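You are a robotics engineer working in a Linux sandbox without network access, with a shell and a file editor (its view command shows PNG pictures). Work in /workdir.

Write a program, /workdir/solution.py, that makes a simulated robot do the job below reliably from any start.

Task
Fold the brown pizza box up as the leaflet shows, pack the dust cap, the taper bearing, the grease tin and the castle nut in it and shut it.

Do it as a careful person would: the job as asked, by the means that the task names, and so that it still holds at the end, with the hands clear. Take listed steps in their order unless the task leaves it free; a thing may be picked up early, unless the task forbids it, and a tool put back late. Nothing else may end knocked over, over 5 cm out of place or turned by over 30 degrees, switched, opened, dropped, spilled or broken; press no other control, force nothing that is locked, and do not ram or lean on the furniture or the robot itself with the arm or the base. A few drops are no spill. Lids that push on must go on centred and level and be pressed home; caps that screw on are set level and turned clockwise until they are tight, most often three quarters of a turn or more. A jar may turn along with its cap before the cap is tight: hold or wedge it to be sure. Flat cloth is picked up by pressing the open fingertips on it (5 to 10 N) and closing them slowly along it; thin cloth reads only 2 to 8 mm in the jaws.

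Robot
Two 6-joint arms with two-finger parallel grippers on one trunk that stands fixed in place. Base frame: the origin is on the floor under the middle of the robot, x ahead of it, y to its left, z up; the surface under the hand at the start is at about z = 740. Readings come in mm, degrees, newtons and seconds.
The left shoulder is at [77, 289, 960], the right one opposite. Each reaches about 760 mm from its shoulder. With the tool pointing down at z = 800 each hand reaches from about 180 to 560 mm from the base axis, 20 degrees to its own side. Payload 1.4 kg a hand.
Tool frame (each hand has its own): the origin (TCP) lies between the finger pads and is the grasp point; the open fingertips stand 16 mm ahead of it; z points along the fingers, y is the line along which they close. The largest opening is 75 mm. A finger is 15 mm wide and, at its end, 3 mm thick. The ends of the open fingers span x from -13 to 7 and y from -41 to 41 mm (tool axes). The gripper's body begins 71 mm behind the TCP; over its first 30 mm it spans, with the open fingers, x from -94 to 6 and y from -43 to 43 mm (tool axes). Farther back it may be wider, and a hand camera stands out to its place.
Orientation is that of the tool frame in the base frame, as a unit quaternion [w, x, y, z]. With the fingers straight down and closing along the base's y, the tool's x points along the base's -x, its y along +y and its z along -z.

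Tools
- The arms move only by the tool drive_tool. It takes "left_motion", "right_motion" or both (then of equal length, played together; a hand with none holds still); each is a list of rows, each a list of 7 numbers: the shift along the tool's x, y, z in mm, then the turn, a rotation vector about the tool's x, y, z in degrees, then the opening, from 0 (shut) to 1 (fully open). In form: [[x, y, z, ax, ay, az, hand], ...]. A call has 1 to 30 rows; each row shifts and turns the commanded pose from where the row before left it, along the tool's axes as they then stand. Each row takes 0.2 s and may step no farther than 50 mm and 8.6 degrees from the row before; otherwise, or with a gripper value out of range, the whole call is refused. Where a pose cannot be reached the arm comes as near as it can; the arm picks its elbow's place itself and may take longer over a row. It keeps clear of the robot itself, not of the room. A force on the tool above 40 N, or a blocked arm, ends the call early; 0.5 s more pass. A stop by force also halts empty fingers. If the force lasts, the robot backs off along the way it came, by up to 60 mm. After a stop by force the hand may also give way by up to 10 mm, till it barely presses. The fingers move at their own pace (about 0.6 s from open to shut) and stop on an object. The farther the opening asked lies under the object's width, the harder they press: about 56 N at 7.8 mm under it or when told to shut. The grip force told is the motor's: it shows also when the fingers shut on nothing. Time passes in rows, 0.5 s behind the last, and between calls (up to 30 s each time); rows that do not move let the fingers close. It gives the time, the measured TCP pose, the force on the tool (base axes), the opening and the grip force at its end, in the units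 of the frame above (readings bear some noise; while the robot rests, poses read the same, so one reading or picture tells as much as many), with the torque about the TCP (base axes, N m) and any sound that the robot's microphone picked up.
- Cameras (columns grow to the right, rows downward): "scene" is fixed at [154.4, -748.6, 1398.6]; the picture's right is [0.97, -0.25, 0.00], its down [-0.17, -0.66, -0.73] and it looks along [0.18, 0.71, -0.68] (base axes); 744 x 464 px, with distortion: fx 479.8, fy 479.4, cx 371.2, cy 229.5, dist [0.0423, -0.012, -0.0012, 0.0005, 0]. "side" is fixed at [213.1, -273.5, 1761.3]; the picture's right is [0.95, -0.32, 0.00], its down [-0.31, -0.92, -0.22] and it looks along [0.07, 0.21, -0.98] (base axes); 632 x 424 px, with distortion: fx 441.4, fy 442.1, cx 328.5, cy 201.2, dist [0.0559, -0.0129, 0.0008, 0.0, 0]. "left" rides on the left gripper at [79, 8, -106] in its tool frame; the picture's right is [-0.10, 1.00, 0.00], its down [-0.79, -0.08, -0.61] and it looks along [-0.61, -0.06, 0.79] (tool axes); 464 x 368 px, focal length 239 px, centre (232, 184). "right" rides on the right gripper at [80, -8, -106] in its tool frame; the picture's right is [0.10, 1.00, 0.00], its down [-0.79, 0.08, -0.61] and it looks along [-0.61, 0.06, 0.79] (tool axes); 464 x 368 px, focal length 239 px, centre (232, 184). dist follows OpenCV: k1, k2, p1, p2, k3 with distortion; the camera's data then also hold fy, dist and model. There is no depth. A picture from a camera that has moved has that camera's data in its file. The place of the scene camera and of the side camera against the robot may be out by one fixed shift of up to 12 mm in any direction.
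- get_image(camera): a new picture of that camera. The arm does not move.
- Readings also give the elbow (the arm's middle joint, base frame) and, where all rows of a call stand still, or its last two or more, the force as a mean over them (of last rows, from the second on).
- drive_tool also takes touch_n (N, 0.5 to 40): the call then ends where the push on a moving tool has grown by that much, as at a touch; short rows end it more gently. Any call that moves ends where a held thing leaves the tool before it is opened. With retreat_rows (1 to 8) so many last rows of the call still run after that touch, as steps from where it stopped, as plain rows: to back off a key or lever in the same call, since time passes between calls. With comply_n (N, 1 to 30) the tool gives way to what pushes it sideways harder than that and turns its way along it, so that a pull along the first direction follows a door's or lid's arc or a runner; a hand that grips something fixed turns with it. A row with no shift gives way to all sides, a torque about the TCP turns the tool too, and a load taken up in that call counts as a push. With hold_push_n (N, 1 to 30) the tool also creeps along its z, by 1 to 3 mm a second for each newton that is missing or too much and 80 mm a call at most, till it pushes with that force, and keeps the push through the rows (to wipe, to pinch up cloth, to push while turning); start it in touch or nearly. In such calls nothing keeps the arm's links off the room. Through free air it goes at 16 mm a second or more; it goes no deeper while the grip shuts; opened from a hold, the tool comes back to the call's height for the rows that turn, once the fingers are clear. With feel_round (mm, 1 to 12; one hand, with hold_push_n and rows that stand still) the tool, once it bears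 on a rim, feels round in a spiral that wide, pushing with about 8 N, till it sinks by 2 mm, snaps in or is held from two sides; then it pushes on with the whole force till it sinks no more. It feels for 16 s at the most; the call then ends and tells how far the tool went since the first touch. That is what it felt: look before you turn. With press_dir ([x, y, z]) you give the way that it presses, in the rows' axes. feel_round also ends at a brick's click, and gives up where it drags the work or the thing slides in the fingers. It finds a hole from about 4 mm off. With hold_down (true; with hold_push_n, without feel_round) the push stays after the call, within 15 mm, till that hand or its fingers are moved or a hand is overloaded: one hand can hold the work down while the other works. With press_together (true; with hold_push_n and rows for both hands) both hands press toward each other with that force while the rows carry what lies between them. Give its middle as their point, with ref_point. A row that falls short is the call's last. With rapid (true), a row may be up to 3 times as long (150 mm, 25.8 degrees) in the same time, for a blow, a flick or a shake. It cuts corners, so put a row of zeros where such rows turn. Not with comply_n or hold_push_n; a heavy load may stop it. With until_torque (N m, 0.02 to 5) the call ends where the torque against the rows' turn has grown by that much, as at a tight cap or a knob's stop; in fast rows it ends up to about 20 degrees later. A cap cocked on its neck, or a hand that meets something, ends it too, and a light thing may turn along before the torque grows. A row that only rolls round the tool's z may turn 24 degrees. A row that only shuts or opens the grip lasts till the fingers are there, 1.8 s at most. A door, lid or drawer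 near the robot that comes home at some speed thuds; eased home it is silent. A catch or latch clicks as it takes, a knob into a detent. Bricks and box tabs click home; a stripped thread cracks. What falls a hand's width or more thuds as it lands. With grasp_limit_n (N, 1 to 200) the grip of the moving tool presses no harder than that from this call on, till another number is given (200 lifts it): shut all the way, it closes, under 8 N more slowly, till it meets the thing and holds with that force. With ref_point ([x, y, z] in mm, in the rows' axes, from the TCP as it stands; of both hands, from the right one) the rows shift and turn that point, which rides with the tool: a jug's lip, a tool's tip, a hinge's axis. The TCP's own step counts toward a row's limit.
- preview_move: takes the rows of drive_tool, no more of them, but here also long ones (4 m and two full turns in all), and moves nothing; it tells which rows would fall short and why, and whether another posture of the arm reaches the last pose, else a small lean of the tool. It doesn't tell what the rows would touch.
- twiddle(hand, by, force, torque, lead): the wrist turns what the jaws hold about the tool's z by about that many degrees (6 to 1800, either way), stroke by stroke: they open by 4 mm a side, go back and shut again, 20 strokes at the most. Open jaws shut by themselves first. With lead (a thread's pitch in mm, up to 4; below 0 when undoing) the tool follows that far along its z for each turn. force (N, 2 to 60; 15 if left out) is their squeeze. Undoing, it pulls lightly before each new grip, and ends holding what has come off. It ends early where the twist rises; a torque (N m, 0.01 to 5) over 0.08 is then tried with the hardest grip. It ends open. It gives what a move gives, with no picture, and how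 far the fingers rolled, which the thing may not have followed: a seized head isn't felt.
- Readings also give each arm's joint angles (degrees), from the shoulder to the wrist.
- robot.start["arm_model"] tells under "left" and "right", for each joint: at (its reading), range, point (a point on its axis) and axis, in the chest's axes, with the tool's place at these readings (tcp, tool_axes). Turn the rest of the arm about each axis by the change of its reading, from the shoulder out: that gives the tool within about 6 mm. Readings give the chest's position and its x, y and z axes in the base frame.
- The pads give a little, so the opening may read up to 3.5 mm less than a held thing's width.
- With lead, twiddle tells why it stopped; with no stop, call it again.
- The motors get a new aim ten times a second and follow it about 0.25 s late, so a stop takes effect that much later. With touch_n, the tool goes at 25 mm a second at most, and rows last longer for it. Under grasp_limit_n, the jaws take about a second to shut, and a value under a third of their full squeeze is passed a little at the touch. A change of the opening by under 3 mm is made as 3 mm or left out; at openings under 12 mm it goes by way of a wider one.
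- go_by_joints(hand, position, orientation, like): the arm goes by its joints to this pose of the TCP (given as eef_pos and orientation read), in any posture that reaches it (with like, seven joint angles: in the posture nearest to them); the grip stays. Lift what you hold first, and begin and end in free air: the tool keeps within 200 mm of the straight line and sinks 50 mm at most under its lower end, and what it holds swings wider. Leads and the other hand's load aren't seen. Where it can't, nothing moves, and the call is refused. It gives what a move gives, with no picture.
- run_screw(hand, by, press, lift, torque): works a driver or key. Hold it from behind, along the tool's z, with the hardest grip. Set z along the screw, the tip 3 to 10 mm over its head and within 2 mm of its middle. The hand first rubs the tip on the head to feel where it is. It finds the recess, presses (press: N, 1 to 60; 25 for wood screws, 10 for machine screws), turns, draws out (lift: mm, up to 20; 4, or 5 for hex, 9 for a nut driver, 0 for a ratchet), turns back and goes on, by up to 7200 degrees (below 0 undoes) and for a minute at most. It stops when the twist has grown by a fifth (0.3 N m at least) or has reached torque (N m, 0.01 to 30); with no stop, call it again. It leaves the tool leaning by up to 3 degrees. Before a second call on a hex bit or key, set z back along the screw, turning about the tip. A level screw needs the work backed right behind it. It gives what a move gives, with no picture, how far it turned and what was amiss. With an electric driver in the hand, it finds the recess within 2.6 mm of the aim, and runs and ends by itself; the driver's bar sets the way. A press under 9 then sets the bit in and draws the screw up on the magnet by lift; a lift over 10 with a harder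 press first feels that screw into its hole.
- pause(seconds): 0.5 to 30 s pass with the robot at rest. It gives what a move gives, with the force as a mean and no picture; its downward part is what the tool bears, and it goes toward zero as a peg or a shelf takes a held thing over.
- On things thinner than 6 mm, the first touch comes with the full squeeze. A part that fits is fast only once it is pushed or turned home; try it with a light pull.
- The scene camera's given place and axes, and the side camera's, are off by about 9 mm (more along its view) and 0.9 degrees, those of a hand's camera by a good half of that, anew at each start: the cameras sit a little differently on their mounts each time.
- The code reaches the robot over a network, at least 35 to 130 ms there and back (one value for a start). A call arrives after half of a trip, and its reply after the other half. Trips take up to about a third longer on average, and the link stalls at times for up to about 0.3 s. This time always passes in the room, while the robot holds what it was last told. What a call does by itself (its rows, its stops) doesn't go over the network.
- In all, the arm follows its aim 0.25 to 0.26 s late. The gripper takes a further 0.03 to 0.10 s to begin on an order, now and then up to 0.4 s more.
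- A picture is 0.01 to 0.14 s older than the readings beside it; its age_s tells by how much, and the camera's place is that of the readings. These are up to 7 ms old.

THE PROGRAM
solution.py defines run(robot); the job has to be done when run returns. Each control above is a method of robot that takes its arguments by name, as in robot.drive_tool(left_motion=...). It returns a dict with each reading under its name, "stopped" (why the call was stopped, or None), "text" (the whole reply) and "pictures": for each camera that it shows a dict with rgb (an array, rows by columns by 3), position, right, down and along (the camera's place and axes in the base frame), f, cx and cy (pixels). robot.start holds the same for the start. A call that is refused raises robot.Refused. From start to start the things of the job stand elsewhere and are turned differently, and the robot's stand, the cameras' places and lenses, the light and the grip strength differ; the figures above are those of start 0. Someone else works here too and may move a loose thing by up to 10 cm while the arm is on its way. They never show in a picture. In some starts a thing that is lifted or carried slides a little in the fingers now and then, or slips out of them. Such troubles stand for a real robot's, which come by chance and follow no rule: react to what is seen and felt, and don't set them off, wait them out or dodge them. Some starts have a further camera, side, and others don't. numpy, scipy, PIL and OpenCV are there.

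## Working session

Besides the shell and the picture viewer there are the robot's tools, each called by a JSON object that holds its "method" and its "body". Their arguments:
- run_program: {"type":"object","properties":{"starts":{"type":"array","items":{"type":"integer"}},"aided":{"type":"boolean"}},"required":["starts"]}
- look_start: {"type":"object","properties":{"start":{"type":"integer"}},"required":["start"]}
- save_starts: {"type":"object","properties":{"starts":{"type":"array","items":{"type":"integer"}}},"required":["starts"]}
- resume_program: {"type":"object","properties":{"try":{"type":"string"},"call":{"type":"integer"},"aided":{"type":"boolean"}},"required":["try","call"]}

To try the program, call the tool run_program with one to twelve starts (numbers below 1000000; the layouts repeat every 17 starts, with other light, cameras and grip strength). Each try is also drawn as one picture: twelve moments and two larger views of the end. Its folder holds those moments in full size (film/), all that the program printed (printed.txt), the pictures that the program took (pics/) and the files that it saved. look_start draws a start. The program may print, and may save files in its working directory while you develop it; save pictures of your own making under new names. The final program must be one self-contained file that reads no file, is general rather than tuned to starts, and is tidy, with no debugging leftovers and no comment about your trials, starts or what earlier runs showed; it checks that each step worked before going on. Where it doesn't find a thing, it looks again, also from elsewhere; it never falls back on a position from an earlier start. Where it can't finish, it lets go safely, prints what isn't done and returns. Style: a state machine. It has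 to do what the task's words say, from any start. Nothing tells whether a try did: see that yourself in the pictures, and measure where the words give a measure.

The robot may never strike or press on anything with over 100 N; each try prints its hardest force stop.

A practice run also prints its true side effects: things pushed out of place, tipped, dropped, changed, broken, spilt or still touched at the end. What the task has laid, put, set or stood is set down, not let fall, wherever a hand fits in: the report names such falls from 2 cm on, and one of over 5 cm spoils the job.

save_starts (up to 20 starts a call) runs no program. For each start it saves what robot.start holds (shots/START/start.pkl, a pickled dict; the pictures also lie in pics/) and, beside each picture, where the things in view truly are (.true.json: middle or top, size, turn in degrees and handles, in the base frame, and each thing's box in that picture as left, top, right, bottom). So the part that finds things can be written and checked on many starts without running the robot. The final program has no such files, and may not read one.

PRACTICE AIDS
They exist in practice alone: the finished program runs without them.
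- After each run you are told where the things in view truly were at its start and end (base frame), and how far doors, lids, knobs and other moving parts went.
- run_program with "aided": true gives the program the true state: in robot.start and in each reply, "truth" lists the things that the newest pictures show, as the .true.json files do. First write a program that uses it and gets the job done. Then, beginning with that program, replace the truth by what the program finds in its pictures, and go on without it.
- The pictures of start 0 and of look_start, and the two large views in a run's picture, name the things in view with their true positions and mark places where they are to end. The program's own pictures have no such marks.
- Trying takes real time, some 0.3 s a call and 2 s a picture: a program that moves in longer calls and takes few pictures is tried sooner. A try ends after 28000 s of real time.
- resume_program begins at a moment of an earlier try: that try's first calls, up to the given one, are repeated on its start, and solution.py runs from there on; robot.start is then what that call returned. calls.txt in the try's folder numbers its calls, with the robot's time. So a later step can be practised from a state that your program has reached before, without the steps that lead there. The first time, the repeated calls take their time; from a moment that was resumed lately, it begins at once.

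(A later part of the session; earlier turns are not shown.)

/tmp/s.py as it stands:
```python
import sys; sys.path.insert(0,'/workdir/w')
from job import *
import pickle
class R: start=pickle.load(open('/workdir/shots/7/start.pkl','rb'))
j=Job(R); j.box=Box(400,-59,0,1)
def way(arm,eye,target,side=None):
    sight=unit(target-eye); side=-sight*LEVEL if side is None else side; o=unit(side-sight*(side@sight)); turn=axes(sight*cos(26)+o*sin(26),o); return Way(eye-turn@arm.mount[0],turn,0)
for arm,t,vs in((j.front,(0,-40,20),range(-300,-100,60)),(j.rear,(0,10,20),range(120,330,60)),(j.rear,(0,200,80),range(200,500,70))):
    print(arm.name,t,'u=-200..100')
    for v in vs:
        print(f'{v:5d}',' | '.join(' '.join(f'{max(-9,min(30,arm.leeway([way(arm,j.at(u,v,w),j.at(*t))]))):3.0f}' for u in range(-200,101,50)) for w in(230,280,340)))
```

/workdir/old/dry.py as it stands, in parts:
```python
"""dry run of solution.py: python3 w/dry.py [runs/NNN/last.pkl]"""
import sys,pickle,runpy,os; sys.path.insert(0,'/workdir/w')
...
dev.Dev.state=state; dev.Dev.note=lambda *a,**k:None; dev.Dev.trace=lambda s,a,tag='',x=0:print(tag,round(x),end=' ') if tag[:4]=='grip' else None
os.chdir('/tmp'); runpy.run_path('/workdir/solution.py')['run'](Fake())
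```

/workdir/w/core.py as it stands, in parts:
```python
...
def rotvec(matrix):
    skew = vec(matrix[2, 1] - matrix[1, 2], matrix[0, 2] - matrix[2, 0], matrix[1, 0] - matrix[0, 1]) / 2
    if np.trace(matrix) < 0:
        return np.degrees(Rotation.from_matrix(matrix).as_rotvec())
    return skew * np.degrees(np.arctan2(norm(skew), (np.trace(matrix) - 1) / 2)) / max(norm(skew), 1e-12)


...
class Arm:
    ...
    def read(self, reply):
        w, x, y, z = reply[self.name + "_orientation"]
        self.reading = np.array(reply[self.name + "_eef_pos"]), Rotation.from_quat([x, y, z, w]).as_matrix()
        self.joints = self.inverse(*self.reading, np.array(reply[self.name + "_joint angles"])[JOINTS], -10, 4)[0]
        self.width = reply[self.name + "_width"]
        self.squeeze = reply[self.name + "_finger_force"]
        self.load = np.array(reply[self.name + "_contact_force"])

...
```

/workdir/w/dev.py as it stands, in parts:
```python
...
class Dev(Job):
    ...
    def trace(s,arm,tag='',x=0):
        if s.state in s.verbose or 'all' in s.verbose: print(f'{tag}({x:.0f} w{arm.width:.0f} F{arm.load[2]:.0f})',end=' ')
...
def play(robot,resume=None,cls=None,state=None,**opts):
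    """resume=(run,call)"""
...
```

```bash
cd /workdir; cat w/shape.py; cat w/sight.py
```

```text
from core import *

# ----------------------------------------------------------------- the box
# Box frame: u runs across, away from the robot; v towards the lid; w up from the table.

CARD = 3.0


def halves(*points):
    """An outline that is the same on both sides of the middle line."""
    return [*points, *[(-u, v) for u, v in points[::-1]]]


def net():
    """The panels of the blank: name, parent, a point on the crease, the way the panel points from it, its outline."""
    inner = halves((81, -146.5), (78, -195), (62, -195), (60, -198), (32, -198), (30, -195))
    panels = [("base", None, (0, 0), (0, 0), halves((84, -89), (84, 89))),
              ("front", "base", (0, -89), (0, -1), halves((85.5, -89), (85.5, -140))),
              ("top", "front", (0, -140), (0, -1), halves((81, -140), (81, -146.5))),
              ("inner", "top", (0, -146.5), (0, -1), inner),
              ("back", "base", (0, 89), (0, 1), halves((84, 89), (84, 140))),
              ("lid", "back", (0, 140), (0, 1), halves((79.5, 140), (79.5, 308))),
              ("flap", "lid", (0, 308), (0, 1), halves((75, 308), (63, 352)))]
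    ear = [(87, 86), (133, 86), (133, 125), (123, 145), (87, 145)]
    wing = [(79.5, 143), (88, 146), (96.2, 153.5), (110.8, 171.7), (122.6, 194.5), (122.6, 286), (79.5, 302.7)]
    for s, side in ((-1, "near"), (1, "far")):
        panels.append((side, "base", (84 * s, 0), (s, 0), [(84 * s, -86), (135 * s, -86), (135 * s, 86), (84 * s, 86)]))
        for end, name in ((-1, "front"), (1, "back")):
            panels.append((f"{side} {name} ear", side, (0, 86 * end), (0, end), [(s * u, end * v) for u, v in ear]))
        panels.append((f"{side} wing", "lid", (79.5 * s, 0), (s, 0), [(s * u, v) for u, v in wing]))
    return panels


def net_map():
    """The number of the panel at each half millimetre of the flat blank, or -1."""
    chart = np.full((1200, 600), -1, np.int16)
    for number, panel in enumerate(NET):
        cv2.fillPoly(chart, [np.round(2 * (np.array(panel[4]) + MAP_CORNER)).astype(np.int32)], number)
    return chart


def net_rims():
    """Points all round each panel: the panel's number, the point, the way along the rim and the way out."""
    rims = []
    for number, panel in enumerate(NET):
        outline = np.c_[panel[4], np.zeros(len(panel[4]))]
        sense = np.sign(np.cross(outline, np.roll(outline, -1, 0))[:, 2].sum())
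        for a, b in zip(outline, np.roll(outline, -1, 0)):
            along = unit(b - a)
            rims += [(number, a + far * along, along, sense * np.cross(along, UP))
                     for far in np.arange(4, norm(b - a) - 3.9, 4.0)]
    return [np.array(column) for column in zip(*rims)]


def carried_by(name):
    """The numbers of a panel and of all that hang on it."""
    return [PANELS.index(name), *[number for panel in NET if panel[1] == name for number in carried_by(panel[0])]]


NET = net()
PANELS = [panel[0] for panel in NET]
RESTS = {name: (-80 if "ear" in name else -10, 96 if name in ("back", "lid") else 115) for name in PANELS}
MAP_CORNER = vec(150, 220)
NET_MAP = net_map()
RIM_PANEL, RIM_POINT, RIM_ALONG, RIM_OUT = net_rims()
RIM_CUT = NET_MAP[tuple(np.round(2 * ((RIM_POINT + RIM_OUT)[:, :2] + MAP_CORNER)).astype(int).T[::-1])] < 0
FACE_CELLS = np.argwhere(NET_MAP[::20, ::20] >= 0) * 20
FACE_PANEL, FACE_POINT = NET_MAP[tuple(FACE_CELLS.T)], np.c_[FACE_CELLS[:, ::-1] / 2 - MAP_CORNER, 0 * FACE_CELLS[:, 0]]


class Box:
    """Where the box lies, and how far each crease is bent. With flip -1 the lid points to the robot's right."""

    def __init__(self, x, y, yaw, flip, angles=()):
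        self.centre, self.yaw, self.flip = vec(x, y, TABLE), yaw, flip
        self.angles = {**dict.fromkeys(PANELS[1:], 0.0), **dict(angles)}

    def changed(self, changes):
        """A copy with amounts added to any of x, y, yaw and the creases' angles."""
        more = lambda name: changes.get(name, 0.0)
        return Box(self.centre[0] + more("x"), self.centre[1] + more("y"), self.yaw + more("yaw"), self.flip,
                   {name: angle + more(name) for name, angle in self.angles.items()})

    def basis(self):
        return rotation(UP * self.yaw) * vec(1, self.flip, 1)

    def direction(self, d):
        return self.basis() @ np.array(d, float)

    def point(self, p):
        return self.centre + self.direction(p)

    def local(self, points):
        return (points - self.centre) @ self.basis()

    def frames(self):
        """For each panel the matrix and the shift that carry the flat blank's middle plane into the room."""
        turns, shifts = [self.basis()], [self.centre + UP * CARD / 2]
        for name, parent, crease, outward, _ in NET[1:]:
            turn, shift, crease = turns[PANELS.index(parent)], shifts[PANELS.index(parent)], vec(*crease, 0)
            fold = rotation(vec(outward[1], -outward[0], 0) * self.angles[name])
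            turns.append(turn @ fold)
            shifts.append(shift + turn @ (crease - fold @ crease))
        return np.array(turns), np.array(shifts)

    def place(self, panels, points):
        """Where points of the flat blank are in the room."""
        turns, shifts = self.frames()
        return np.einsum("nij,nj->ni", turns[panels], points) + shifts[panels]

    def cloud(self):
        return self.place(np.r_[RIM_PANEL, FACE_PANEL], np.r_[RIM_POINT, FACE_POINT])

    def hit(self, eye, rays):
        """After how many of their lengths rays from the eye first meet the card."""
        first = np.full(len(rays), np.inf)
        for number, (turn, shift) in enumerate(zip(*self.frames())):
            start, heading = (eye - shift) @ turn, rays @ turn
            for face in (-CARD / 2, 0, CARD / 2):
                far = (face - start[2]) / np.where(np.abs(heading[:, 2]) < 1e-6, 1e-6, heading[:, 2])
                cell = np.round(2 * (start[:2] + far[:, None] * heading[:, :2] + MAP_CORNER))
                u, v = np.clip(cell, 0, (599, 1199)).astype(int).T
                first = np.where((NET_MAP[v, u] == number) & (far > 0), np.minimum(first, far), first)
        return first

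    def rims(self, eye):
        """The rims as seen from the eye: their outermost points on the flat blank and in the room, and the way
        that leads outward across the line of sight."""
        turns, shifts = (part[RIM_PANEL] for part in self.frames())
        carry = lambda vectors: np.einsum("nij,nj->ni", turns, vectors)
        middle = carry(RIM_POINT) + shifts
        across = np.cross(middle - eye, carry(RIM_ALONG))
        across *= (np.sign((across * carry(RIM_OUT)).sum(1)) / (np.linalg.norm(across, axis=1) + 1e-9))[:, None]
        face = np.sign((across * turns[:, :, 2]).sum(1))[:, None] * CARD / 2
        return RIM_POINT + face * UP, middle + face * turns[:, :, 2], across

    def outline(self, eye, clear=5.0):
        """The rims that stand against the background, with so many mm clear of card beside them."""
        flat, points, across = self.rims(eye)
        keep = np.ones(len(points), bool)
        for gap in (0.7, clear / 2, clear):
            keep[keep] = np.isinf(self.hit(eye, (points + gap * across - eye)[keep]))
        return RIM_PANEL[keep], flat[keep], points[keep], across[keep]

    def cut_edges(self, eye, panels):
        """The cut edges of these panels that stand free of the table and are not hidden from the eye."""
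        keep = RIM_CUT & np.isin(RIM_PANEL, panels)
        points = self.place(RIM_PANEL[keep], RIM_POINT[keep])
        shown = (points[:, 2] > TABLE + 12) & (self.hit(eye, points - eye) > 0.98)
        keep[keep] = shown
        return RIM_PANEL[keep], RIM_POINT[keep], points[shown], self.rims(eye)[2][keep]
from shape import *

# ------------------------------------------------------------------- sight

TABLE_TONE, CARD_TONE = 0.27, 0.68  # on a scale from 0, the table's blue, to 1, the card's brown


def descend(misses, spreads, scale, start=None, rounds=2):
    """The changes, of the given prior spreads, that make the misses small; a miss far beyond scale counts little.
    Also gives the information matrix and the misses that remain."""
    x = np.zeros(len(spreads)) if start is None else start
    for _ in range(rounds):
        left = misses(x)
        slope = np.array([(misses(x + 0.01 * step) - left) / 0.01 for step in np.eye(len(x))]).T
        for _ in range(8):
            weighted = slope.T / (1 + (left / scale) ** 2)
            information = weighted @ slope + np.diag(spreads ** -2.0)
            step = -np.linalg.solve(information, weighted @ left + x / spreads ** 2)
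            x, left = x + step, left + slope @ step
    return x, information, left


class Picture:
    """A picture, with the place and the axes of the camera that took it."""

    def __init__(self, shot, arm=None):
        self.eye, self.turn = arm.camera(arm.joints) if arm else camera_pose(shot)
        self.focal, self.middle = vec(shot["f"], shot.get("fy", shot["f"])), vec(shot["cx"], shot["cy"])
        self.distortion = shot.get("dist", (0.0,) * 5)
        logs = np.log(cv2.GaussianBlur(shot["rgb"].astype(np.float32), (0, 0), 0.7) + 8)
        self.light, warmth = logs.mean(2), logs[..., 0] - logs[..., 2]
        bluish = logs[(warmth < -0.13) & (self.light > 4.2)]
        red, green, blue = np.median(bluish - bluish[:, 2:], 0) if len(bluish) > 3000 else np.float32([-0.33, -0.18, 0])
        self.tone = (warmth - (red - blue)) / 0.72
        self.red = logs[..., 0] - logs[..., 1] - (red - green) + 0.45 * (red - blue)
        smooth = cv2.GaussianBlur(self.light, (0, 0), 0.7)
        self.busy = np.hypot(cv2.Sobel(smooth, -1, 1, 0), cv2.Sobel(smooth, -1, 0, 1)) / 8
        self.lines = cv2.GaussianBlur(np.minimum(self.busy, 0.12), (0, 0), 1.0) / 0.12
        self.open = np.ones(warmth.shape, np.float32)
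        if arm:
            hand = arm.now
            for hull in (*both_fingers(FINGER_HULL, hand.grip), PALM_HULL):
                corners = cv2.convexHull(self.project(hand.tip - GIVE + hull @ hand.turn.T).astype(np.int32))
                cv2.polylines(cv2.fillPoly(self.open, [corners], 0), [corners], True, 0, 15)

    def project(self, points, nudge=np.zeros(6)):
        """Pixels of points, as if the camera were shifted and turned by nudge along its own axes."""
        seen = ((points - self.eye) @ self.turn - nudge[:3]) @ rotation(nudge[3:])
        depth = np.maximum(seen[..., 2], 0.4 * np.abs(seen[..., :2]).max(-1) + 1e-6)
        x, y = seen[..., 0] / depth, seen[..., 1] / depth
        k1, k2, p1, p2, k3 = self.distortion
        square = np.minimum(x * x + y * y, 1.5)
        gain = 1 + square * (k1 + square * (k2 + square * k3))
        bent = (x * gain + 2 * p1 * x * y + p2 * (square + 2 * x * x), y * gain + 2 * p2 * x * y + p1 * (square + 2 * y * y))
        return np.stack(bent, -1) * self.focal + self.middle

    def hide(self, balls):
        """Leave out what these balls cover."""
        depths = (balls[:, :3] - self.eye) @ self.turn[:, 2]
        for pixel, depth, radius in zip(self.project(balls[:, :3]), depths, balls[:, 3]):
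            if depth > 60:
                cv2.circle(self.open, tuple(map(int, pixel)), int(self.focal[0] * (radius + 12) / depth), 0, -1)

    def cover(self, outlines):
        """The pixels that flat shapes cover."""
        mask = np.zeros(self.tone.shape, np.uint8)
        for outline in outlines:
            cv2.fillPoly(mask, [np.round(8 * self.project(outline)).astype(np.int32)], 1, shift=3)
        return mask

    def nudge(self, nudge):
        self.eye, self.turn = self.eye + self.turn @ nudge[:3], self.turn @ rotation(nudge[3:])

    def sample(self, layer, pixels):
        """A layer's values at a table of pixels; NaN outside the picture and on the camera's own gripper."""
        if not pixels.size:
            return np.zeros(pixels.shape[:2])
        pixels = pixels.astype(np.float32)
        values, shown = (cv2.remap(image, pixels, None, cv2.INTER_LINEAR) for image in (layer, self.open))
        return np.where(shown > 0.99, values, np.nan)

    def plan_view(self, points, slant):
        """The pixels of a table of points; those seen at more than this slant are put outside the picture."""
        rays = points - self.eye
        steep = np.hypot(rays[..., 0], rays[..., 1]) < -slant * rays[..., 2]
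        return np.where(steep[..., None], self.project(points), -9.0)

    def profiles(self, layer, points, across, offsets):
        """A layer's values across rims, with the rims' pixels and normals."""
        pixels = self.project(points)
        normals = self.project(points + across) - pixels
        along = self.project(points + np.cross(across, points - self.eye) / 200) - pixels
        along /= np.linalg.norm(along, axis=1, keepdims=True) + 1e-9
        normals -= along * (normals * along).sum(1, keepdims=True)
        normals /= np.linalg.norm(normals, axis=1, keepdims=True) + 1e-9
        return self.sample(layer, pixels[:, None] + offsets[:, None] * normals[:, None]), pixels, normals

    def match(self, box, window, panels):
        """Look across the rims of these panels, window pixels each way: for the step from card to table along the
        outline, and for a line along cut edges. Gives the rims where one is found, its pixels and normals, and how
        many rims lie in the picture."""
        offsets, found, shown = np.arange(-window - 3, window + 3.1, 0.25), [], 0
        nearness = np.exp(-(offsets[12:-12] / window) ** 2 / 3)
        for against_table in (True, False) if window < 5 else (True,):
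            rims = box.outline(self.eye, max(5.0, window / 2)) if against_table else box.cut_edges(self.eye, panels)
            numbers, flat, points, across = (column[np.isin(rims[0], panels)] for column in rims)
            values, pixels, normals = self.profiles(self.tone, points, across, offsets)
            if against_table:
                signs = np.where((values[:, :-24] > CARD_TONE) & (values[:, 24:] < TABLE_TONE), values[:, 8:-16] - values[:, 16:-8], 0)
                shown = int(np.isfinite(values[:, len(offsets) // 2]).sum())
            else:
                lines = self.profiles(self.lines, points, across, offsets)[0]
                signs = (lines[:, 12:-12] - np.maximum(lines[:, :-24], lines[:, 24:])) * (values > CARD_TONE).all(1)[:, None]
            signs = np.nan_to_num(signs) * nearness
            marks = pixels + offsets[signs.argmax(1) + 12, None] * normals
            found.append([column[signs.max(1) > 0.12] for column in (numbers, flat, marks, normals)])
        return [np.concatenate(column) for column in zip(*found)], shown


def search(box, picture, reach, turn, blur):
    """Try the box at all places within reach, turned by up to turn degrees either way. Gives the best, and the
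    share of its outline that then has card blur mm inside it and table blur mm outside."""
    _, _, points, across = box.outline(picture.eye, 2 * blur)
    pairs = np.array([points - blur * across, points + blur * across])[:, ::1 + len(points) // 110] - box.centre
    steps = np.arange(-(reach // blur), reach // blur + 0.5) * blur
    shifts = np.stack(np.meshgrid(steps, steps, 0.0), -1).reshape(-1, 1, 3)
    kind = (picture.tone > CARD_TONE).astype(np.float32) - (picture.tone < TABLE_TONE)
    best = -1.0, {}
    for yaw in np.linspace(-turn, turn, 1 + 2 * int(np.ceil(4 * turn / blur))):
        inside, outside = (np.nan_to_num(picture.sample(kind, picture.project(box.centre + shifts + side)))
                           for side in pairs @ rotation(UP * yaw).T)
        scores = ((inside > 0.5) & (outside < -0.5)).mean(1) - 0.5 * (inside < -0.5).mean(1)
        x, y, _ = shifts[scores.argmax(), 0]
        best = max(best, (scores.max(), {"x": x, "y": y, "yaw": yaw}), key=lambda found: found[0])
    return box.changed(best[1]), best[0]


def fit(box, pictures, spreads, wobble, windows, panels=range(len(NET))):
    """Lay the box's outline on the pictures by changing what spreads names, and each camera's pose by about
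    wobble (mm, degrees). Gives the box, the cameras' nudges, the information matrix and the share that fits."""
    names, count = list(spreads), len(spreads)
    priors = np.r_[list(spreads.values()), np.tile(np.repeat(wobble, 3), len(pictures))]
    x, eyes = np.zeros(len(priors)), [(picture.eye, picture.turn) for picture in pictures]
    changed = lambda x: box.changed(dict(zip(names, x)))

    def misses(x):
        return np.concatenate([
            ((picture.project(changed(x).place(numbers, flat), nudge) - marks) * normals).sum(1)
            for picture, nudge, ((numbers, flat, marks, normals), _) in zip(pictures, x[count:].reshape(-1, 6), matches)])

    for window in windows:
        matches = []
        for picture, nudge, eye in zip(pictures, x[count:].reshape(-1, 6), eyes):
            picture.nudge(nudge)
            matches.append(picture.match(changed(x), window, panels))
            picture.eye, picture.turn = eye
        x, information, left = descend(misses, priors, max(0.6, window / 6), x, rounds=1)
    share = (np.abs(left) < 1.2).sum() / max(1, sum(shown for _, shown in matches))
    return changed(x), x[count:].reshape(-1, 6), information, share, int((np.abs(left) < 1.2).sum())


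class Sighting:
    """Pictures of the half-folded box. table is the outline of what is sure to be bare table."""

    def __init__(self, pictures, table):
        self.pictures = pictures
        self.grounds = [picture.open * ((picture.tone > CARD_TONE) * picture.cover([table]).astype(np.float32)
                                        - (picture.tone < TABLE_TONE)) for picture in pictures]

    def score(self, box, panels):
        """How well the box agrees with the pictures: in the card and table that it covers, and in the lines along
        the cut edges of these panels."""
        outlines = [np.c_[panel[4], np.zeros(len(panel[4]))] @ turn.T + shift for panel, turn, shift in zip(NET, *box.frames())]
        score = 0.0
        for picture, ground in zip(self.pictures, self.grounds):
            lines = picture.sample(picture.lines, picture.project(box.cut_edges(picture.eye, panels)[2])[None])
            score += np.nansum(lines - 0.3) + (ground * picture.cover(outlines)).sum() / 12
        return score

    def sweep(self, box, moves, steps):
        """The best of the boxes whose creases are turned by one of the steps times moves."""
        panels = [number for name in moves for number in carried_by(name)]
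        trials = [(box.changed({name: step * share for name, share in moves.items()}), step) for step in steps]
        trials = [(trial, step) for trial, step in trials
                  if not step or all(RESTS[name][0] <= trial.angles[name] <= RESTS[name][1] for name in moves)]
        return max(trials, key=lambda trial: self.score(trial[0], panels) - (trial[1] / 40) ** 2)[0]

    def settle(self, box, doubts):
        for steps in (np.arange(-132, 133, 4.0), np.arange(-6, 6.1, 1.5)):
            for name, parent, *_ in (panel for panel in NET if panel[0] in doubts):
                box = self.sweep(box, {name: 1}, steps)
                if parent in doubts and " " not in name:
                    box = self.sweep(box, {parent: 1, name: -1.25 if name == "lid" else -1}, steps)
        return box

    def measure(self, box, doubts, locked):
        """The box as the pictures show it. The creases in doubts may be anywhere, most likely as in box or as doubts
        has them from before; those in locked are as in box."""
        loose = [number for name in doubts for number in carried_by(name)]
        place = {"x": 15, "y": 15, "yaw": 4}
        box = fit(box, self.pictures, place, (1, 0.25), (18, 10, 5), np.setdiff1d(range(len(NET)), loose))[0]
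        starts = [box.changed({name: share * (before - box.angles[name]) for name, before in doubts.items()})
                  for share in ((0, 0.5, 1) if len(doubts) > 1 else (0,))]
        box = max(enumerate(self.settle(start, doubts) for start in starts),
                  key=lambda found: self.score(found[1], loose) - 3 * found[0])[1]
        spreads = {name: 4.0 if name in doubts else 1.5 for name in PANELS[1:] if name not in locked}
        return fit(box, self.pictures, {**place, **spreads}, (1, 0.25), (8, 4, 2.5))[0]

    def share(self, box):
        """How much of the box's outline the pictures bear out."""
        right = wrong = 0
        for picture, ground in zip(self.pictures, self.grounds):
            inside, outside = picture.profiles(ground, *box.outline(picture.eye, 8)[2:], vec(-3, 3))[0].T
            right += ((inside > -0.5) & (outside < -0.5)).sum()
            wrong += ((inside < -0.5) | (outside > 0.5)).sum()
        return right / (right + wrong + 10)


class Calibration:
    """Finds the errors of both arms' readings from their cameras' views of the flat blank."""

    SPREADS = vec(1, 1.5, 1.5, 4, 3, 3, 14, 8, 6, 1, 1, 1, 6, 6, 6, 0.6, 0.6, 0.6)
    SCATTER = np.diag(np.repeat([0.4, 0.12], 3) ** 2)

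    def __init__(self, arms):
        self.arms, self.views, self.places = arms, [], []

    def begin(self, box):
        """The blank lies somewhere new."""
        self.places.append(box)

    def forget(self):
        """Drop the views of the blank's last place."""
        self.places.pop()
        self.views = [view for view in self.views if view["place"] < len(self.places)]
        self.solve()

    def add(self, arm, picture):
        box = self.places[-1]
        for reach in (0, 72):
            found = search(box, picture, reach, 10, 12)[0] if reach else box
            _, nudges, information, share, count = fit(found, [picture], {}, (30, 5), (20, 12, 6, 3, 2))
            if share > 0.55 and count > 60:
                picture.nudge(nudges[0])
                weight = np.linalg.cholesky(np.linalg.inv(4 * np.linalg.inv(information) + self.SCATTER)).T
                self.views.append(dict(arm=arm, joints=arm.joints, place=len(self.places) - 1, weight=weight,
                                       eye=found.local(picture.eye), turn=found.basis().T @ picture.turn))
                self.solve()
                return True
        return False

    def solve(self):
        """Gives how badly each view fits, in units of its own scatter."""
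        def unpack(x):
            moves = [dict(zip(("x", "y", "yaw"), move)) for move in x[36:].reshape(-1, 3)]
            return dict(zip(self.arms, x[:36].reshape(2, 18))), [box.changed(move) for box, move in zip(self.places, moves)]

        def misses(x):
            (errors, places), rows = unpack(x), [np.zeros(0)]
            for view in self.views:
                (eye, turn), box = view["arm"].camera(view["joints"], errors[view["arm"]]), places[view["place"]]
                shift, twist = (box.local(eye) - view["eye"]) @ view["turn"], view["turn"].T @ box.basis().T @ turn
                rows.append(view["weight"] @ np.r_[shift, rotvec(twist)])
            return np.concatenate(rows)

        spreads = np.r_[self.SPREADS, self.SPREADS, np.tile((60, 60, 10), len(self.places))]
        x = np.r_[self.arms[0].errors, self.arms[1].errors, np.zeros(3 * len(self.places))]
        for scale in (40, 2.5):
            x, _, left = descend(misses, spreads, scale, x, rounds=1)
        errors, self.places = unpack(x)
        for arm in self.arms:
            arm.errors = errors[arm]
        return np.sqrt((left.reshape(-1, 6) ** 2).mean(1))


def grid(low, high, step, height):
    return np.stack(np.meshgrid(np.arange(low[0], high[0], step), np.arange(low[1], high[1], step), float(height),
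                                indexing="ij"), -1)[:, :, 0]


def disc(outer, inner=-1.0):
    """A filter that averages over a disc or a ring."""
    span = np.arange(-int(outer), int(outer) + 1)
    shape = (np.hypot(span[:, None], span) <= outer) & (np.hypot(span[:, None], span) > inner)
    return (shape / shape.sum()).astype(np.float32)


def spot_parts(picture, box, low, high):
    """The small round things between two corners that stand out from the table or the card. For each a row:
    x, y, how clearly it shows, and its tone, its redness and how busy its surface is."""
    points = grid(low, high, 2.0, TABLE + 10)
    pixels = picture.plan_view(points, 1.3)
    layers = [picture.sample(layer, pixels) for layer in (picture.tone, picture.red, picture.busy)]
    (tone, red, busy), coarse = layers, points[::2, ::2] - picture.eye
    boxed = np.isfinite(box.hit(picture.eye, coarse.reshape(-1, 3))).reshape(coarse.shape[:2]).astype(np.uint8)
    boxed = cv2.resize(cv2.dilate(boxed, None), tone.shape[::-1]) > 0
    plain = (tone < TABLE_TONE) | (boxed & (tone > CARD_TONE) & (tone < 1.75) & (red < 0.24))
    seen = np.isfinite(tone).astype(np.float32)
    odd = np.nan_to_num(np.maximum(~plain, np.clip((busy - 0.03) / 0.04, 0, 1))).astype(np.float32) * seen
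    mean = lambda layer, shape: cv2.filter2D(layer, -1, shape, borderType=cv2.BORDER_CONSTANT)
    scores = []
    for radius in (8, 13):
        inside, around = disc(radius), disc(radius + 9, radius + 4)
        score = mean(odd, inside) - 1.2 * mean(odd, around) / (mean(seen, around) + 1e-3)
        scores.append(score * (mean(seen, disc(radius + 5)) > 0.99) * (mean(seen, around) > 0.75))
    best, found = np.maximum(*scores), []
    while best.max() > 0.5:
        cell = np.unravel_index(best.argmax(), best.shape)
        big, middle = scores[1][cell] > scores[0][cell] - 0.1, points[cell]
        for _ in range(3):
            apart = np.linalg.norm(points - middle, axis=2)
            weight = odd * (apart < (36 if big else 26))
            middle = np.einsum("ij,ijk->k", weight, points) / weight.sum()
        steepness = (picture.eye - middle)[2] / norm(picture.eye - middle)
        found.append([*middle[:2], best[cell] * steepness ** 4, *(np.nanmean(layer[apart < 16]) for layer in layers)])
        best[(apart < 40) | (best == best[cell])] = 0
    return found


def gather(spots):
    """Join the spots that several views show at one place. Gives each thing's colour, its place, and how busy
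    its surface is; the best seen comes first."""
    groups, things = [], []
    for spot in sorted(map(np.array, spots), key=lambda spot: -spot[2]):
        group = next((group for group in groups if norm(group[0][:2] - spot[:2]) < 30), None)
        group.append(spot) if group else groups.append([spot])
    for group in sorted(map(np.array, groups), key=lambda group: -group[:, 2].sum()):
        x, y, _, tone, red, busy = np.average(group, 0, group[:, 2])
        colour = "red" if red > 0.08 + 0.12 * tone else "brass" if tone > 0.72 else "steel"
        things.append((colour, vec(x, y, TABLE), busy))
    return things
```

```bash
cd /workdir; cat > solution.py <<'E'
import sys; sys.path.insert(0,'/workdir/w')
from dev import *
def run(robot): play(robot,verbose=())
E
cat > w/build.py <<'E'
"""python3 w/build.py [out] : joins the modules into one file"""
import re,sys
HEAD='''"""Folds the pizza box as its leaflet shows, packs the four parts in it and shuts it.

The program is a state machine (class Job, at the end). Each state looks at the box, does one piece of work, and
looks again; it names the next state only when the pictures show its own part done. Lengths are in mm, angles in
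degrees and forces in N.
"""
'''
out=HEAD
for m in ('core','shape','sight','room','job'):
    t=open(f'/workdir/w/{m}.py').read()
    t=re.sub(r'^from (core|shape|sight|room) import \*\n+','\n',t)
    t=re.sub(r'^ *self\.trace\(.*\n','',t,flags=re.M)
    out+=t.rstrip('\n')+'\n\n'
out=out.rstrip('\n')+'\n'
assert 'trace(' not in out.replace('np.trace(','')
compile(out,'solution.py','exec')
open(sys.argv[1] if len(sys.argv)>1 else '/workdir/solution.py','w').write(out)
print(len(out.split('\n')),'lines')
E
python3 w/build.py /tmp/s.py
```

```text
1883 lines
```

{"method": "run_program", "body": {"starts": [7,3,9,2], "aided": true}}

```text
start 7: the program ran to its end; ended at 1436 s after 628 calls; force stops 3, the hardest at 45 N; side effects: none; picture: runs/068_start7/film.png
truly, at the start (base frame, mm): brown pizza box middle [433.0, -53.0, 741.0], turned 0.0 degrees; dust cap middle [291.0, -372.0, 749.0], turned -15.0 degrees; brown pizza box inside top [433.0, -51.0, 743.0], turned 0.0 degrees; taper bearing middle [398.0, -391.0, 749.0], turned -2.0 degrees; grease tin middle [548.0, 400.0, 749.0], turned -127.0 degrees; castle nut middle [306.0, 323.0, 749.0], turned 110.0 degrees; brown pizza box left front ear middle [323.0, -167.0, 741.0], turned to -0.0 degrees (shut 90.0, open 0.0); brown pizza box wall top middle [433.0, -196.0, 741.0], turned to -0.0 degrees (shut 90.0, open 0.0); brown pizza box front wall middle [433.0, -168.0, 741.0], turned to -0.0 degrees (shut 90.0, open 0.0); brown pizza box inner wall middle [432.0, -225.0, 741.0], turned to -0.0 degrees (shut 90.0, open 0.0); brown pizza box left side middle [323.0, -52.0, 741.0], turned to 0.0 degrees (shut 90.0, open 0.0); brown pizza box left back ear middle [324.0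, 62.0, 741.0], turned to 0.0 degrees (shut 90.0, open 0.0); brown pizza box right front ear middle [542.0, -168.0, 741.0], turned to -0.0 degrees (shut 90.0, open 0.0); brown pizza box left lid wing middle [335.0, 175.0, 741.0], turned to 0.0 degrees (shut 90.0, open 0.0); brown pizza box back wall middle [434.0, 62.0, 741.0], turned to -0.0 degrees (shut 90.0, open 0.0); brown pizza box right side middle [543.0, -53.0, 741.0], turned to 0.0 degrees (shut 90.0, open 0.0)
truly, at the end (base frame, mm): brown pizza box middle [364.0, -119.0, 741.0], turned -2.0 degrees; dust cap middle [397.0, -152.0, 752.0], turned 135.0 degrees; brown pizza box inside top [364.0, -118.0, 743.0], turned -2.0 degrees; taper bearing middle [333.0, -150.0, 752.0], turned 50.0 degrees; grease tin middle [400.0, -82.0, 753.0], turned 76.0 degrees; castle nut middle [334.0, -83.0, 752.0], turned 44.0 degrees; brown pizza box lid flap middle [371.0, 148.0, 871.0], turned to 66.0 degrees (shut 90.0, open 0.0); brown pizza box wall top middle [362.0, -205.0, 792.0], turned to 92.6 degrees (shut 90.0, open 0.0); brown pizza box left front ear middle [307.0, -204.0, 767.0], turned to 89.6 degrees (shut 90.0, open 0.0); brown pizza box front wall middle [362.0, -209.0, 767.0], turned to 89.5 degrees (shut 90.0, open 0.0); brown pizza box inner wall middle [362.0, -201.0, 767.0], turned to 86.6 degrees (shut 90.0, open 0.0); brown pizza box right front ear middle [416.0, -207.0, 767.0], turned to 89.6 degrees (shut 90.0, open 0.0); brown pizza box left lid wing middle [290.0, 79.0, 817.0], turned to 90.1 degrees (shut 90.0, open 0.0); brown pizza box left side middle [280.0, -117.0, 767.0], turned to 90.2 degrees (shut 90.0, open 0.0); brown pizza box lid middle [370.0, 87.0, 799.0], turned to 31.3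 degrees (shut 90.0, open 0.0); brown pizza box right side middle [448.0, -122.0, 767.0], turned to 90.1 degrees (shut 90.0, open 0.0)
truly, parts that move: brown pizza box left front ear turns from 90 (shut) to 0 (open) degrees: -0 at the start, -77.1 to 152 on the way, 89.6 at the end; brown pizza box wall top turns from 90 (shut) to 0 (open) degrees: -0 at the start, -0 to 98 on the way, 92.6 at the end; brown pizza box front wall turns from 90 (shut) to 0 (open) degrees: -0 at the start, -0.1 to 90.5 on the way, 89.5 at the end; brown pizza box inner wall turns from 90 (shut) to 0 (open) degrees: -0 at the start, -0 to 109.5 on the way, 86.6 at the end; brown pizza box left side turns from 90 (shut) to 0 (open) degrees: 0 at the start, 0 to 160.5 on the way, 90.2 at the end; brown pizza box left back ear turns from 90 (shut) to 0 (open) degrees: 0 at the start, -77 to 152.3 on the way, 88.3 at the end; brown pizza box right front ear turns from 90 (shut) to 0 (open) degrees: -0 at the start, -75.2 to 151.6 on the way, 89.6 at the end; brown pizza box left lid wing turns from 90 (shut) to 0 (open) degrees: 0 at the start, 0 to 155.1 on the way, 90.1 at the end

#0 finding t0 cal20 edge 182 foot 624 cap-1,1 bea0,1 tin2,1 nut-2,-2 
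#69 clearing t109 nut-1,-2 tin3,1 cap-1,-1 bea-0,-3 
#126 placing t198 [136 453 -50 0] [154 389 -57 -1] cal40 
#197 sides t335 [212 N10] [247 N94 nf-42 nb-42] [265 386 -58 0] [286 F14] [324 F94 ff-41 fb-41] 
#324 ears t585 [359 N91 nf88+5 F90 ff88+3] [394 N90 nf88+5 nb88 F90 fb87] 
#394 front_wall t833 [415 W15 T1-4] >heard: click, click 
#435 back_wall t948 [445 390 -59 0 T95-5 I84+6] [465 e3,1,-0.2 T95-5 I86+4 B27 L33] 
#465 wings t1013 [480 T94-4 B24 L33 fw91] [496 T94-4 B23-2 L34+2 nw90] 
#496 flap t1113 [505 391 -59 -2 T94-4] [519 T94-4 L23 fl66] 
#520 packing t1179 cap2,1 bea3,-0 tin-1,2 nut-2,2 
#580 shutting t1294 [590 392 -59 -2] shutting: stopped in row 3 (left hand): the force on the tool passed its limit at 42 N (the readings are from after the stop); the commanded pose is now the measured one
[606 B7 L30 fl66-5] shutting: stopped in row 27 (left hand): the force on the tool passed its limit at 45 N (the readings are from after the stop); the commanded pose is now the measured one
[621 B7-2 L30 fl66-61] shutting: stopped in row 27 (left hand): the force on the tool passed its limit at 43 N (the readings are from after the stop); the commanded pose is now the measured one
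Not done: shut the lid.

end #628 t1436 cpu151

start 3: the program ran to its end; ended at 162 s after 93 calls; force stops 2, the hardest at 40 N; side effects: none; picture: runs/068_start3/film.png
truly, at the start (base frame, mm): brown pizza box middle [530.0, -97.0, 741.0], turned 21.0 degrees; dust cap middle [521.0, -421.0, 749.0], turned -79.0 degrees; brown pizza box inside top [530.0, -95.0, 743.0], turned 21.0 degrees; taper bearing middle [678.0, -329.0, 749.0], turned 164.0 degrees; grease tin middle [432.0, 371.0, 749.0], turned -6.0 degrees; castle nut middle [602.0, 299.0, 749.0], turned 162.0 degrees; brown pizza box left side middle [428.0, -136.0, 741.0], turned to 0.0 degrees (shut 90.0, open 0.0); brown pizza box left front ear middle [470.0, -243.0, 741.0], turned to -0.0 degrees (shut 90.0, open 0.0); brown pizza box left back ear middle [387.0, -30.0, 741.0], turned to 0.0 degrees (shut 90.0, open 0.0); brown pizza box front wall middle [572.0, -204.0, 741.0], turned to -0.0 degrees (shut 90.0, open 0.0); brown pizza box wall top middle [582.0, -231.0, 741.0], turned to -0.0 degrees (shut 90.0, open 0.0); brown pizza box back wall middle [489.0, 10.0, 741.0], turned to -0.0 degrees (shut 90.0, open 0.0); brown pizza box inner wall middle [592.0, -257.0, 741.0], turned to -0.0 degrees (shut 90.0, open 0.0); brown pizza box left lid wing middle [356.0, 80.0, 741.0], turned to 0.0 degrees (shut 90.0, open 0.0); brown pizza box lid flap middle [412.0, 210.0, 741.0], turned to 0.0 degrees (shut 90.0, open 0.0); brown pizza box right side middle [633.0, -57.0, 741.0], turned to 0.0 degrees (shut 90.0, open 0.0)
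truly, at the end (base frame, mm): brown pizza box middle [530.0, -97.0, 741.0], turned 21.0 degrees; dust cap middle [521.0, -421.0, 749.0], turned -79.0 degrees; brown pizza box inside top [530.0, -95.0, 743.0], turned 21.0 degrees; taper bearing middle [678.0, -329.0, 749.0], turned 164.0 degrees; grease tin middle [432.0, 371.0, 749.0], turned -6.0 degrees; castle nut middle [602.0, 299.0, 749.0], turned 162.0 degrees; brown pizza box lid flap middle [412.0, 210.0, 741.0], turned to 0.0 degrees (shut 90.0, open 0.0); brown pizza box left front ear middle [470.0, -243.0, 741.0], turned to -0.0 degrees (shut 90.0, open 0.0); brown pizza box left side middle [428.0, -136.0, 741.0], turned to 0.0 degrees (shut 90.0, open 0.0); brown pizza box left lid wing middle [356.0, 80.0, 741.0], turned to 0.0 degrees (shut 90.0, open 0.0); brown pizza box lid middle [450.0, 113.0, 741.0], turned to 0.0 degrees (shut 90.0, open 0.0); brown pizza box wall top middle [582.0, -231.0, 741.0], turned to -0.0 degrees (shut 90.0, open 0.0); brown pizza box inner wall middle [592.0, -257.0, 741.0], turned to -0.0 degrees (shut 90.0, open 0.0); brown pizza box front wall middle [572.0, -204.0, 741.0], turned to -0.0 degrees (shut 90.0, open 0.0); brown pizza box right lid wing middle [541.0, 151.0, 741.0], turned to 0.0 degrees (shut 90.0, open 0.0); brown pizza box left back ear middle [387.0, -30.0, 741.0], turned to 0.0 degrees (shut 90.0, open 0.0)
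truly, parts that move: brown pizza box left side turns from 90 (shut) to 0 (open) degrees: 0 at the start, 0 to 0 on the way, 0 at the end; brown pizza box left front ear turns from 90 (shut) to 0 (open) degrees: -0 at the start, -0 to -0 on the way, -0 at the end; brown pizza box left back ear turns from 90 (shut) to 0 (open) degrees: 0 at the start, 0 to 0 on the way, 0 at the end; brown pizza box front wall turns from 90 (shut) to 0 (open) degrees: -0 at the start, -0 to -0 on the way, -0 at the end; brown pizza box wall top turns from 90 (shut) to 0 (open) degrees: -0 at the start, -0 to -0 on the way, -0 at the end; brown pizza box back wall turns from 90 (shut) to 0 (open) degrees: -0 at the start, -0 to -0 on the way, -0 at the end; brown pizza box inner wall turns from 90 (shut) to 0 (open) degrees: -0 at the start, -0 to -0 on the way, -0 at the end; brown pizza box left lid wing turns from 90 (shut) to 0 (open) degrees: 0 at the start, 0 to 0 on the way, 0 at the end

#0 finding t0 cal20 edge 302 foot 720 cap3,1 bea-3,1 tin2,0 nut-0,-1 
#69 clearing t119 clearing: stopped in row 3 (right hand): the force on the tool passed its limit at 40 N (the readings are from after the stop); the commanded pose is now the measured one
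bea19,-8 clearing: stopped in row 3 (right hand): the force on the tool passed its limit at 40 N (the readings are from after the stop); the commanded pose is now the measured one
bea-52,25 clearing: the taper bearing is not in the jaws
Not done: clear a place for folding, bring the blank within reach, fold the sides up, fold the ears in, roll the front wall over, fold the back wall up, fold the wings in, fold the flap in, pack the parts, shut the lid.

end #93 t162 cpu17

start 9: the program ran to its end; ended at 1535 s after 683 calls; force stops 0; side effects: none; picture: runs/068_start9/film.png
truly, at the start (base frame, mm): brown pizza box middle [346.0, 172.0, 741.0], turned -169.0 degrees; dust cap middle [241.0, -210.0, 749.0], turned 169.0 degrees; brown pizza box inside top [346.0, 170.0, 743.0], turned -169.0 degrees; taper bearing middle [474.0, -336.0, 749.0], turned 101.0 degrees; grease tin middle [405.0, 461.0, 749.0], turned 84.0 degrees; castle nut middle [460.0, 389.0, 749.0], turned 94.0 degrees; brown pizza box right lid wing middle [292.0, -71.0, 741.0], turned to 0.0 degrees (shut 90.0, open 0.0); brown pizza box front wall middle [324.0, 284.0, 741.0], turned to -0.0 degrees (shut 90.0, open 0.0); brown pizza box right back ear middle [260.0, 39.0, 741.0], turned to 0.0 degrees (shut 90.0, open 0.0); brown pizza box wall top middle [319.0, 313.0, 741.0], turned to -0.0 degrees (shut 90.0, open 0.0); brown pizza box left front ear middle [432.0, 305.0, 741.0], turned to -0.0 degrees (shut 90.0, open 0.0); brown pizza box inner wall middle [313.0, 341.0, 741.0], turned to 0.0 degrees (shut 90.0, open 0.0); brown pizza box left side middle [454.0, 193.0, 741.0], turned to 0.0 degrees (shut 90.0, open 0.0); brown pizza box lid middle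 [389.0, -48.0, 741.0], turned to 0.0 degrees (shut 90.0, open 0.0); brown pizza box back wall middle [368.0, 59.0, 741.0], turned to -0.0 degrees (shut 90.0, open 0.0); brown pizza box right front ear middle [217.0, 264.0, 741.0], turned to -0.0 degrees (shut 90.0, open 0.0)
truly, at the end (base frame, mm): brown pizza box middle [393.0, 64.0, 741.0], turned -176.0 degrees; dust cap middle [425.0, 38.0, 752.0], turned -161.0 degrees; brown pizza box inside top [393.0, 63.0, 743.0], turned -176.0 degrees; taper bearing middle [365.0, 38.0, 752.0], turned 154.0 degrees; grease tin middle [420.0, 97.0, 753.0], turned -60.0 degrees; castle nut middle [361.0, 91.0, 752.0], turned 56.0 degrees; brown pizza box wall top middle [387.0, 150.0, 793.0], turned to 87.2 degrees (shut 90.0, open 0.0); brown pizza box right front ear middle [333.0, 147.0, 767.0], turned to 89.6 degrees (shut 90.0, open 0.0); brown pizza box front wall middle [387.0, 154.0, 767.0], turned to 89.4 degrees (shut 90.0, open 0.0); brown pizza box lid flap middle [388.0, 142.0, 773.0], turned to 87.7 degrees (shut 90.0, open 0.0); brown pizza box inner wall middle [388.0, 146.0, 768.0], turned to 92.0 degrees (shut 90.0, open 0.0); brown pizza box left front ear middle [442.0, 154.0, 767.0], turned to 89.6 degrees (shut 90.0, open 0.0); brown pizza box right lid wing middle [314.0, 56.0, 773.0], turned to 90.5 degrees (shut 90.0, open 0.0); brown pizza box right side middle [309.0, 59.0, 767.0], turned to 89.9 degrees (shut 90.0, open 0.0); brown pizza box lid middle [393.0, 57.0, 793.0], turned to 91.9 degrees (shut 90.0, open 0.0); brown pizza box right back ear middle [343.0, -25.0, 767.0], turned to 89.5 degrees (shut 90.0, open 0.0)
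truly, parts that move: brown pizza box right lid wing turns from 90 (shut) to 0 (open) degrees: 0 at the start, 0 to 157 on the way, 90.5 at the end; brown pizza box front wall turns from 90 (shut) to 0 (open) degrees: -0 at the start, -0 to 90.5 on the way, 89.4 at the end; brown pizza box right back ear turns from 90 (shut) to 0 (open) degrees: 0 at the start, -68 to 152.4 on the way, 89.5 at the end; brown pizza box wall top turns from 90 (shut) to 0 (open) degrees: -0 at the start, -0 to 98.3 on the way, 87.2 at the end; brown pizza box left front ear turns from 90 (shut) to 0 (open) degrees: -0 at the start, -72.4 to 153 on the way, 89.6 at the end; brown pizza box inner wall turns from 90 (shut) to 0 (open) degrees: 0 at the start, 0 to 108.3 on the way, 92 at the end; brown pizza box left side turns from 90 (shut) to 0 (open) degrees: 0 at the start, 0 to 159.1 on the way, 90.4 at the end; brown pizza box lid turns from 90 (shut) to 0 (open) degrees: 0 at the start, -1 to 91.9 on the way, 91.9 at the end

#0 finding t0 cal20 edge 164 foot 522 cap-2,0 bea2,0 tin8,-3 nut2,2 
#69 clearing t103 nut2,0 cap-2,2 bea-4,-0 
#112 placing t173 [123 343 172 11] [140 365 98 6] [156 371 71 5] cal40 
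#199 sides t348 [214] [229] [244] [259 N4] [275 378 64 3] [290 N6] [325 N92 nf-36 nb-36] [346 F18] [379 F93 ff-39 fb-39] 
#379 ears t721 [414 N90 nf88 F90 ff88+2] [449 N90 nb88 F90 fb86] 
#449 front_wall t964 [470 W14 I-0-5] >heard: click, click 
#489 back_wall t1074 [499 384 67 2] [519 e3,-3,0.3 B38 L13] 
#519 wings t1137 [534 e3,-3,0.5 B38 L14 fw91] [549 e3,-3,0.3 B38-2 L12+2 nw91] 
#549 flap t1234 [558 391 61 3 e1,-4,-0.1] [572 e1,-4,-0.0 B9 L12 fl63] 
#573 packing t1298 cap0,-0 bea-1,-1 tin4,-1 nut0,1 
#635 shutting t1419 [645 392 60 3] [669 B88 L90 fl89+25 fb90-4] [683 B88 L92 fl88+26 nb90-4 fb90-5] 
end #683 t1535 cpu153

start 2: the program ran to its end; ended at 224 s after 146 calls; force stops 0; side effects: none; picture: runs/068_start2/film.png
truly, at the start (base frame, mm): brown pizza box middle [309.0, 12.0, 741.0], turned 7.0 degrees; dust cap middle [198.0, -262.0, 749.0], turned -176.0 degrees; brown pizza box inside top [309.0, 13.0, 743.0], turned 7.0 degrees; taper bearing middle [291.0, -305.0, 749.0], turned -65.0 degrees; grease tin middle [280.0, 434.0, 749.0], turned 55.0 degrees; castle nut middle [410.0, 352.0, 749.0], turned 17.0 degrees; brown pizza box front wall middle [322.0, -102.0, 741.0], turned to -0.0 degrees (shut 90.0, open 0.0); brown pizza box right lid wing middle [381.0, 249.0, 741.0], turned to 0.0 degrees (shut 90.0, open 0.0); brown pizza box wall top middle [326.0, -131.0, 741.0], turned to -0.0 degrees (shut 90.0, open 0.0); brown pizza box inner wall middle [329.0, -159.0, 741.0], turned to -0.0 degrees (shut 90.0, open 0.0); brown pizza box lid middle [283.0, 234.0, 741.0], turned to 0.0 degrees (shut 90.0, open 0.0); brown pizza box right front ear middle [431.0, -90.0, 741.0], turned to -0.0 degrees (shut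 90.0, open 0.0); brown pizza box left front ear middle [214.0, -115.0, 741.0], turned to -0.0 degrees (shut 90.0, open 0.0); brown pizza box lid flap middle [270.0, 339.0, 741.0], turned to 0.0 degrees (shut 90.0, open 0.0); brown pizza box right back ear middle [404.0, 138.0, 741.0], turned to 0.0 degrees (shut 90.0, open 0.0); brown pizza box right side middle [418.0, 24.0, 741.0], turned to 0.0 degrees (shut 90.0, open 0.0)
truly, at the end (base frame, mm): brown pizza box middle [309.0, 12.0, 741.0], turned 7.0 degrees; dust cap middle [198.0, -262.0, 749.0], turned -176.0 degrees; brown pizza box inside top [309.0, 13.0, 743.0], turned 7.0 degrees; taper bearing middle [291.0, -305.0, 749.0], turned -65.0 degrees; grease tin middle [280.0, 434.0, 749.0], turned 55.0 degrees; castle nut middle [410.0, 352.0, 749.0], turned 17.0 degrees; brown pizza box lid flap middle [270.0, 339.0, 741.0], turned to 0.0 degrees (shut 90.0, open 0.0); brown pizza box lid middle [283.0, 234.0, 741.0], turned to 0.0 degrees (shut 90.0, open 0.0); brown pizza box right lid wing middle [381.0, 249.0, 741.0], turned to 0.0 degrees (shut 90.0, open 0.0); brown pizza box left lid wing middle [184.0, 226.0, 741.0], turned to 0.0 degrees (shut 90.0, open 0.0); brown pizza box inner wall middle [329.0, -159.0, 741.0], turned to -0.0 degrees (shut 90.0, open 0.0); brown pizza box wall top middle [326.0, -131.0, 741.0], turned to -0.0 degrees (shut 90.0, open 0.0); brown pizza box back wall middle [296.0, 126.0, 741.0], turned to -0.0 degrees (shut 90.0, open 0.0); brown pizza box right back ear middle [404.0, 138.0, 741.0], turned to 0.0 degrees (shut 90.0, open 0.0); brown pizza box left front ear middle [214.0, -115.0, 741.0], turned to -0.0 degrees (shut 90.0, open 0.0); brown pizza box front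 wall middle [322.0, -102.0, 741.0], turned to -0.0 degrees (shut 90.0, open 0.0)
truly, parts that move: brown pizza box front wall turns from 90 (shut) to 0 (open) degrees: -0 at the start, -0 to -0 on the way, -0 at the end; brown pizza box right lid wing turns from 90 (shut) to 0 (open) degrees: 0 at the start, 0 to 0 on the way, 0 at the end; brown pizza box wall top turns from 90 (shut) to 0 (open) degrees: -0 at the start, -0 to -0 on the way, -0 at the end; brown pizza box inner wall turns from 90 (shut) to 0 (open) degrees: -0 at the start, -0 to -0 on the way, -0 at the end; brown pizza box lid turns from 90 (shut) to 0 (open) degrees: 0 at the start, 0 to 0 on the way, 0 at the end; brown pizza box right front ear turns from 90 (shut) to 0 (open) degrees: -0 at the start, -0 to -0 on the way, -0 at the end; brown pizza box left front ear turns from 90 (shut) to 0 (open) degrees: -0 at the start, -0 to -0 on the way, -0 at the end; brown pizza box lid flap turns from 90 (shut) to 0 (open) degrees: 0 at the start, 0 to 0 on the way, 0 at the end

#0 finding t0 finding: the views of the blank do not agree
finding: the views of the blank do not agree
finding: the views of the blank do not agree
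Not done: find the things, clear a place for folding, bring the blank within reach, fold the sides up, fold the ears in, roll the front wall over, fold the back wall up, fold the wings in, fold the flap in, pack the parts, shut the lid.

end #146 t224 cpu23
```

```bash
cd /workdir; ls runs | tail -6; ls runs/068_start7 runs/068_start7/film; sed -n '585,612p' runs/068_start7/calls.txt | cut -c1-220; cat /tmp/m.py
```

```text
066_start7
067_start7
068_start2
068_start3
068_start7
068_start9
runs/068_start7:
calls.txt
film
film.png
pics
printed.txt
shots.pkl
solution.py

runs/068_start7/film:
00_0s.png
01_35s.png
02_93s.png
03_139s.png
04_226s.png
05_321s.png
06_502s.png
07_703s.png
08_875s.png
09_1026s.png
10_1269s.png
11_1436s.png
585 1302.7 s drive_tool
586 1302.8 s get_image
587 1306.1 s drive_tool
588 1308.4 s drive_tool
589 1308.5 s get_image
590 1310.8 s drive_tool
591 1315.7 s drive_tool
592 1316.9 s drive_tool
593 1321.0 s drive_tool
594 1327.6 s drive_tool
595 1328.7 s drive_tool
596 1332.0 s drive_tool
597 1335.2 s drive_tool
598 1335.3 s get_image
599 1337.8 s drive_tool
600 1337.9 s get_image
601 1342.9 s drive_tool
602 1347.3 s drive_tool
603 1347.4 s get_image
604 1350.3 s drive_tool
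605 1350.4 s get_image
606 1352.5 s drive_tool
607 1366.5 s drive_tool
608 1367.7 s drive_tool
609 1372.1 s drive_tool
610 1378.1 s drive_tool
611 1381.3 s drive_tool
612 1384.6 s drive_tool
import sys; sys.path.insert(0,'/workdir/w')
from dev import *
D=load(sys.argv[1] if '_' in sys.argv[1] else int(sys.argv[1])); rows=[]
for L in D['looks']:
    if str(L['n']) not in sys.argv[2:]: continue
    S=[e for e in D['shots'] if e['n']<=L['n']][-L['count']:]; ims=[]
    for e in S: ims.append(e['shot']['rgb'][:250,40:424,::-1].copy())
    rows.append(np.hstack((ims+[ims[0]*0]*4)[:4]))
cv2.imwrite('/workdir/w/o.png',np.vstack(rows))
```

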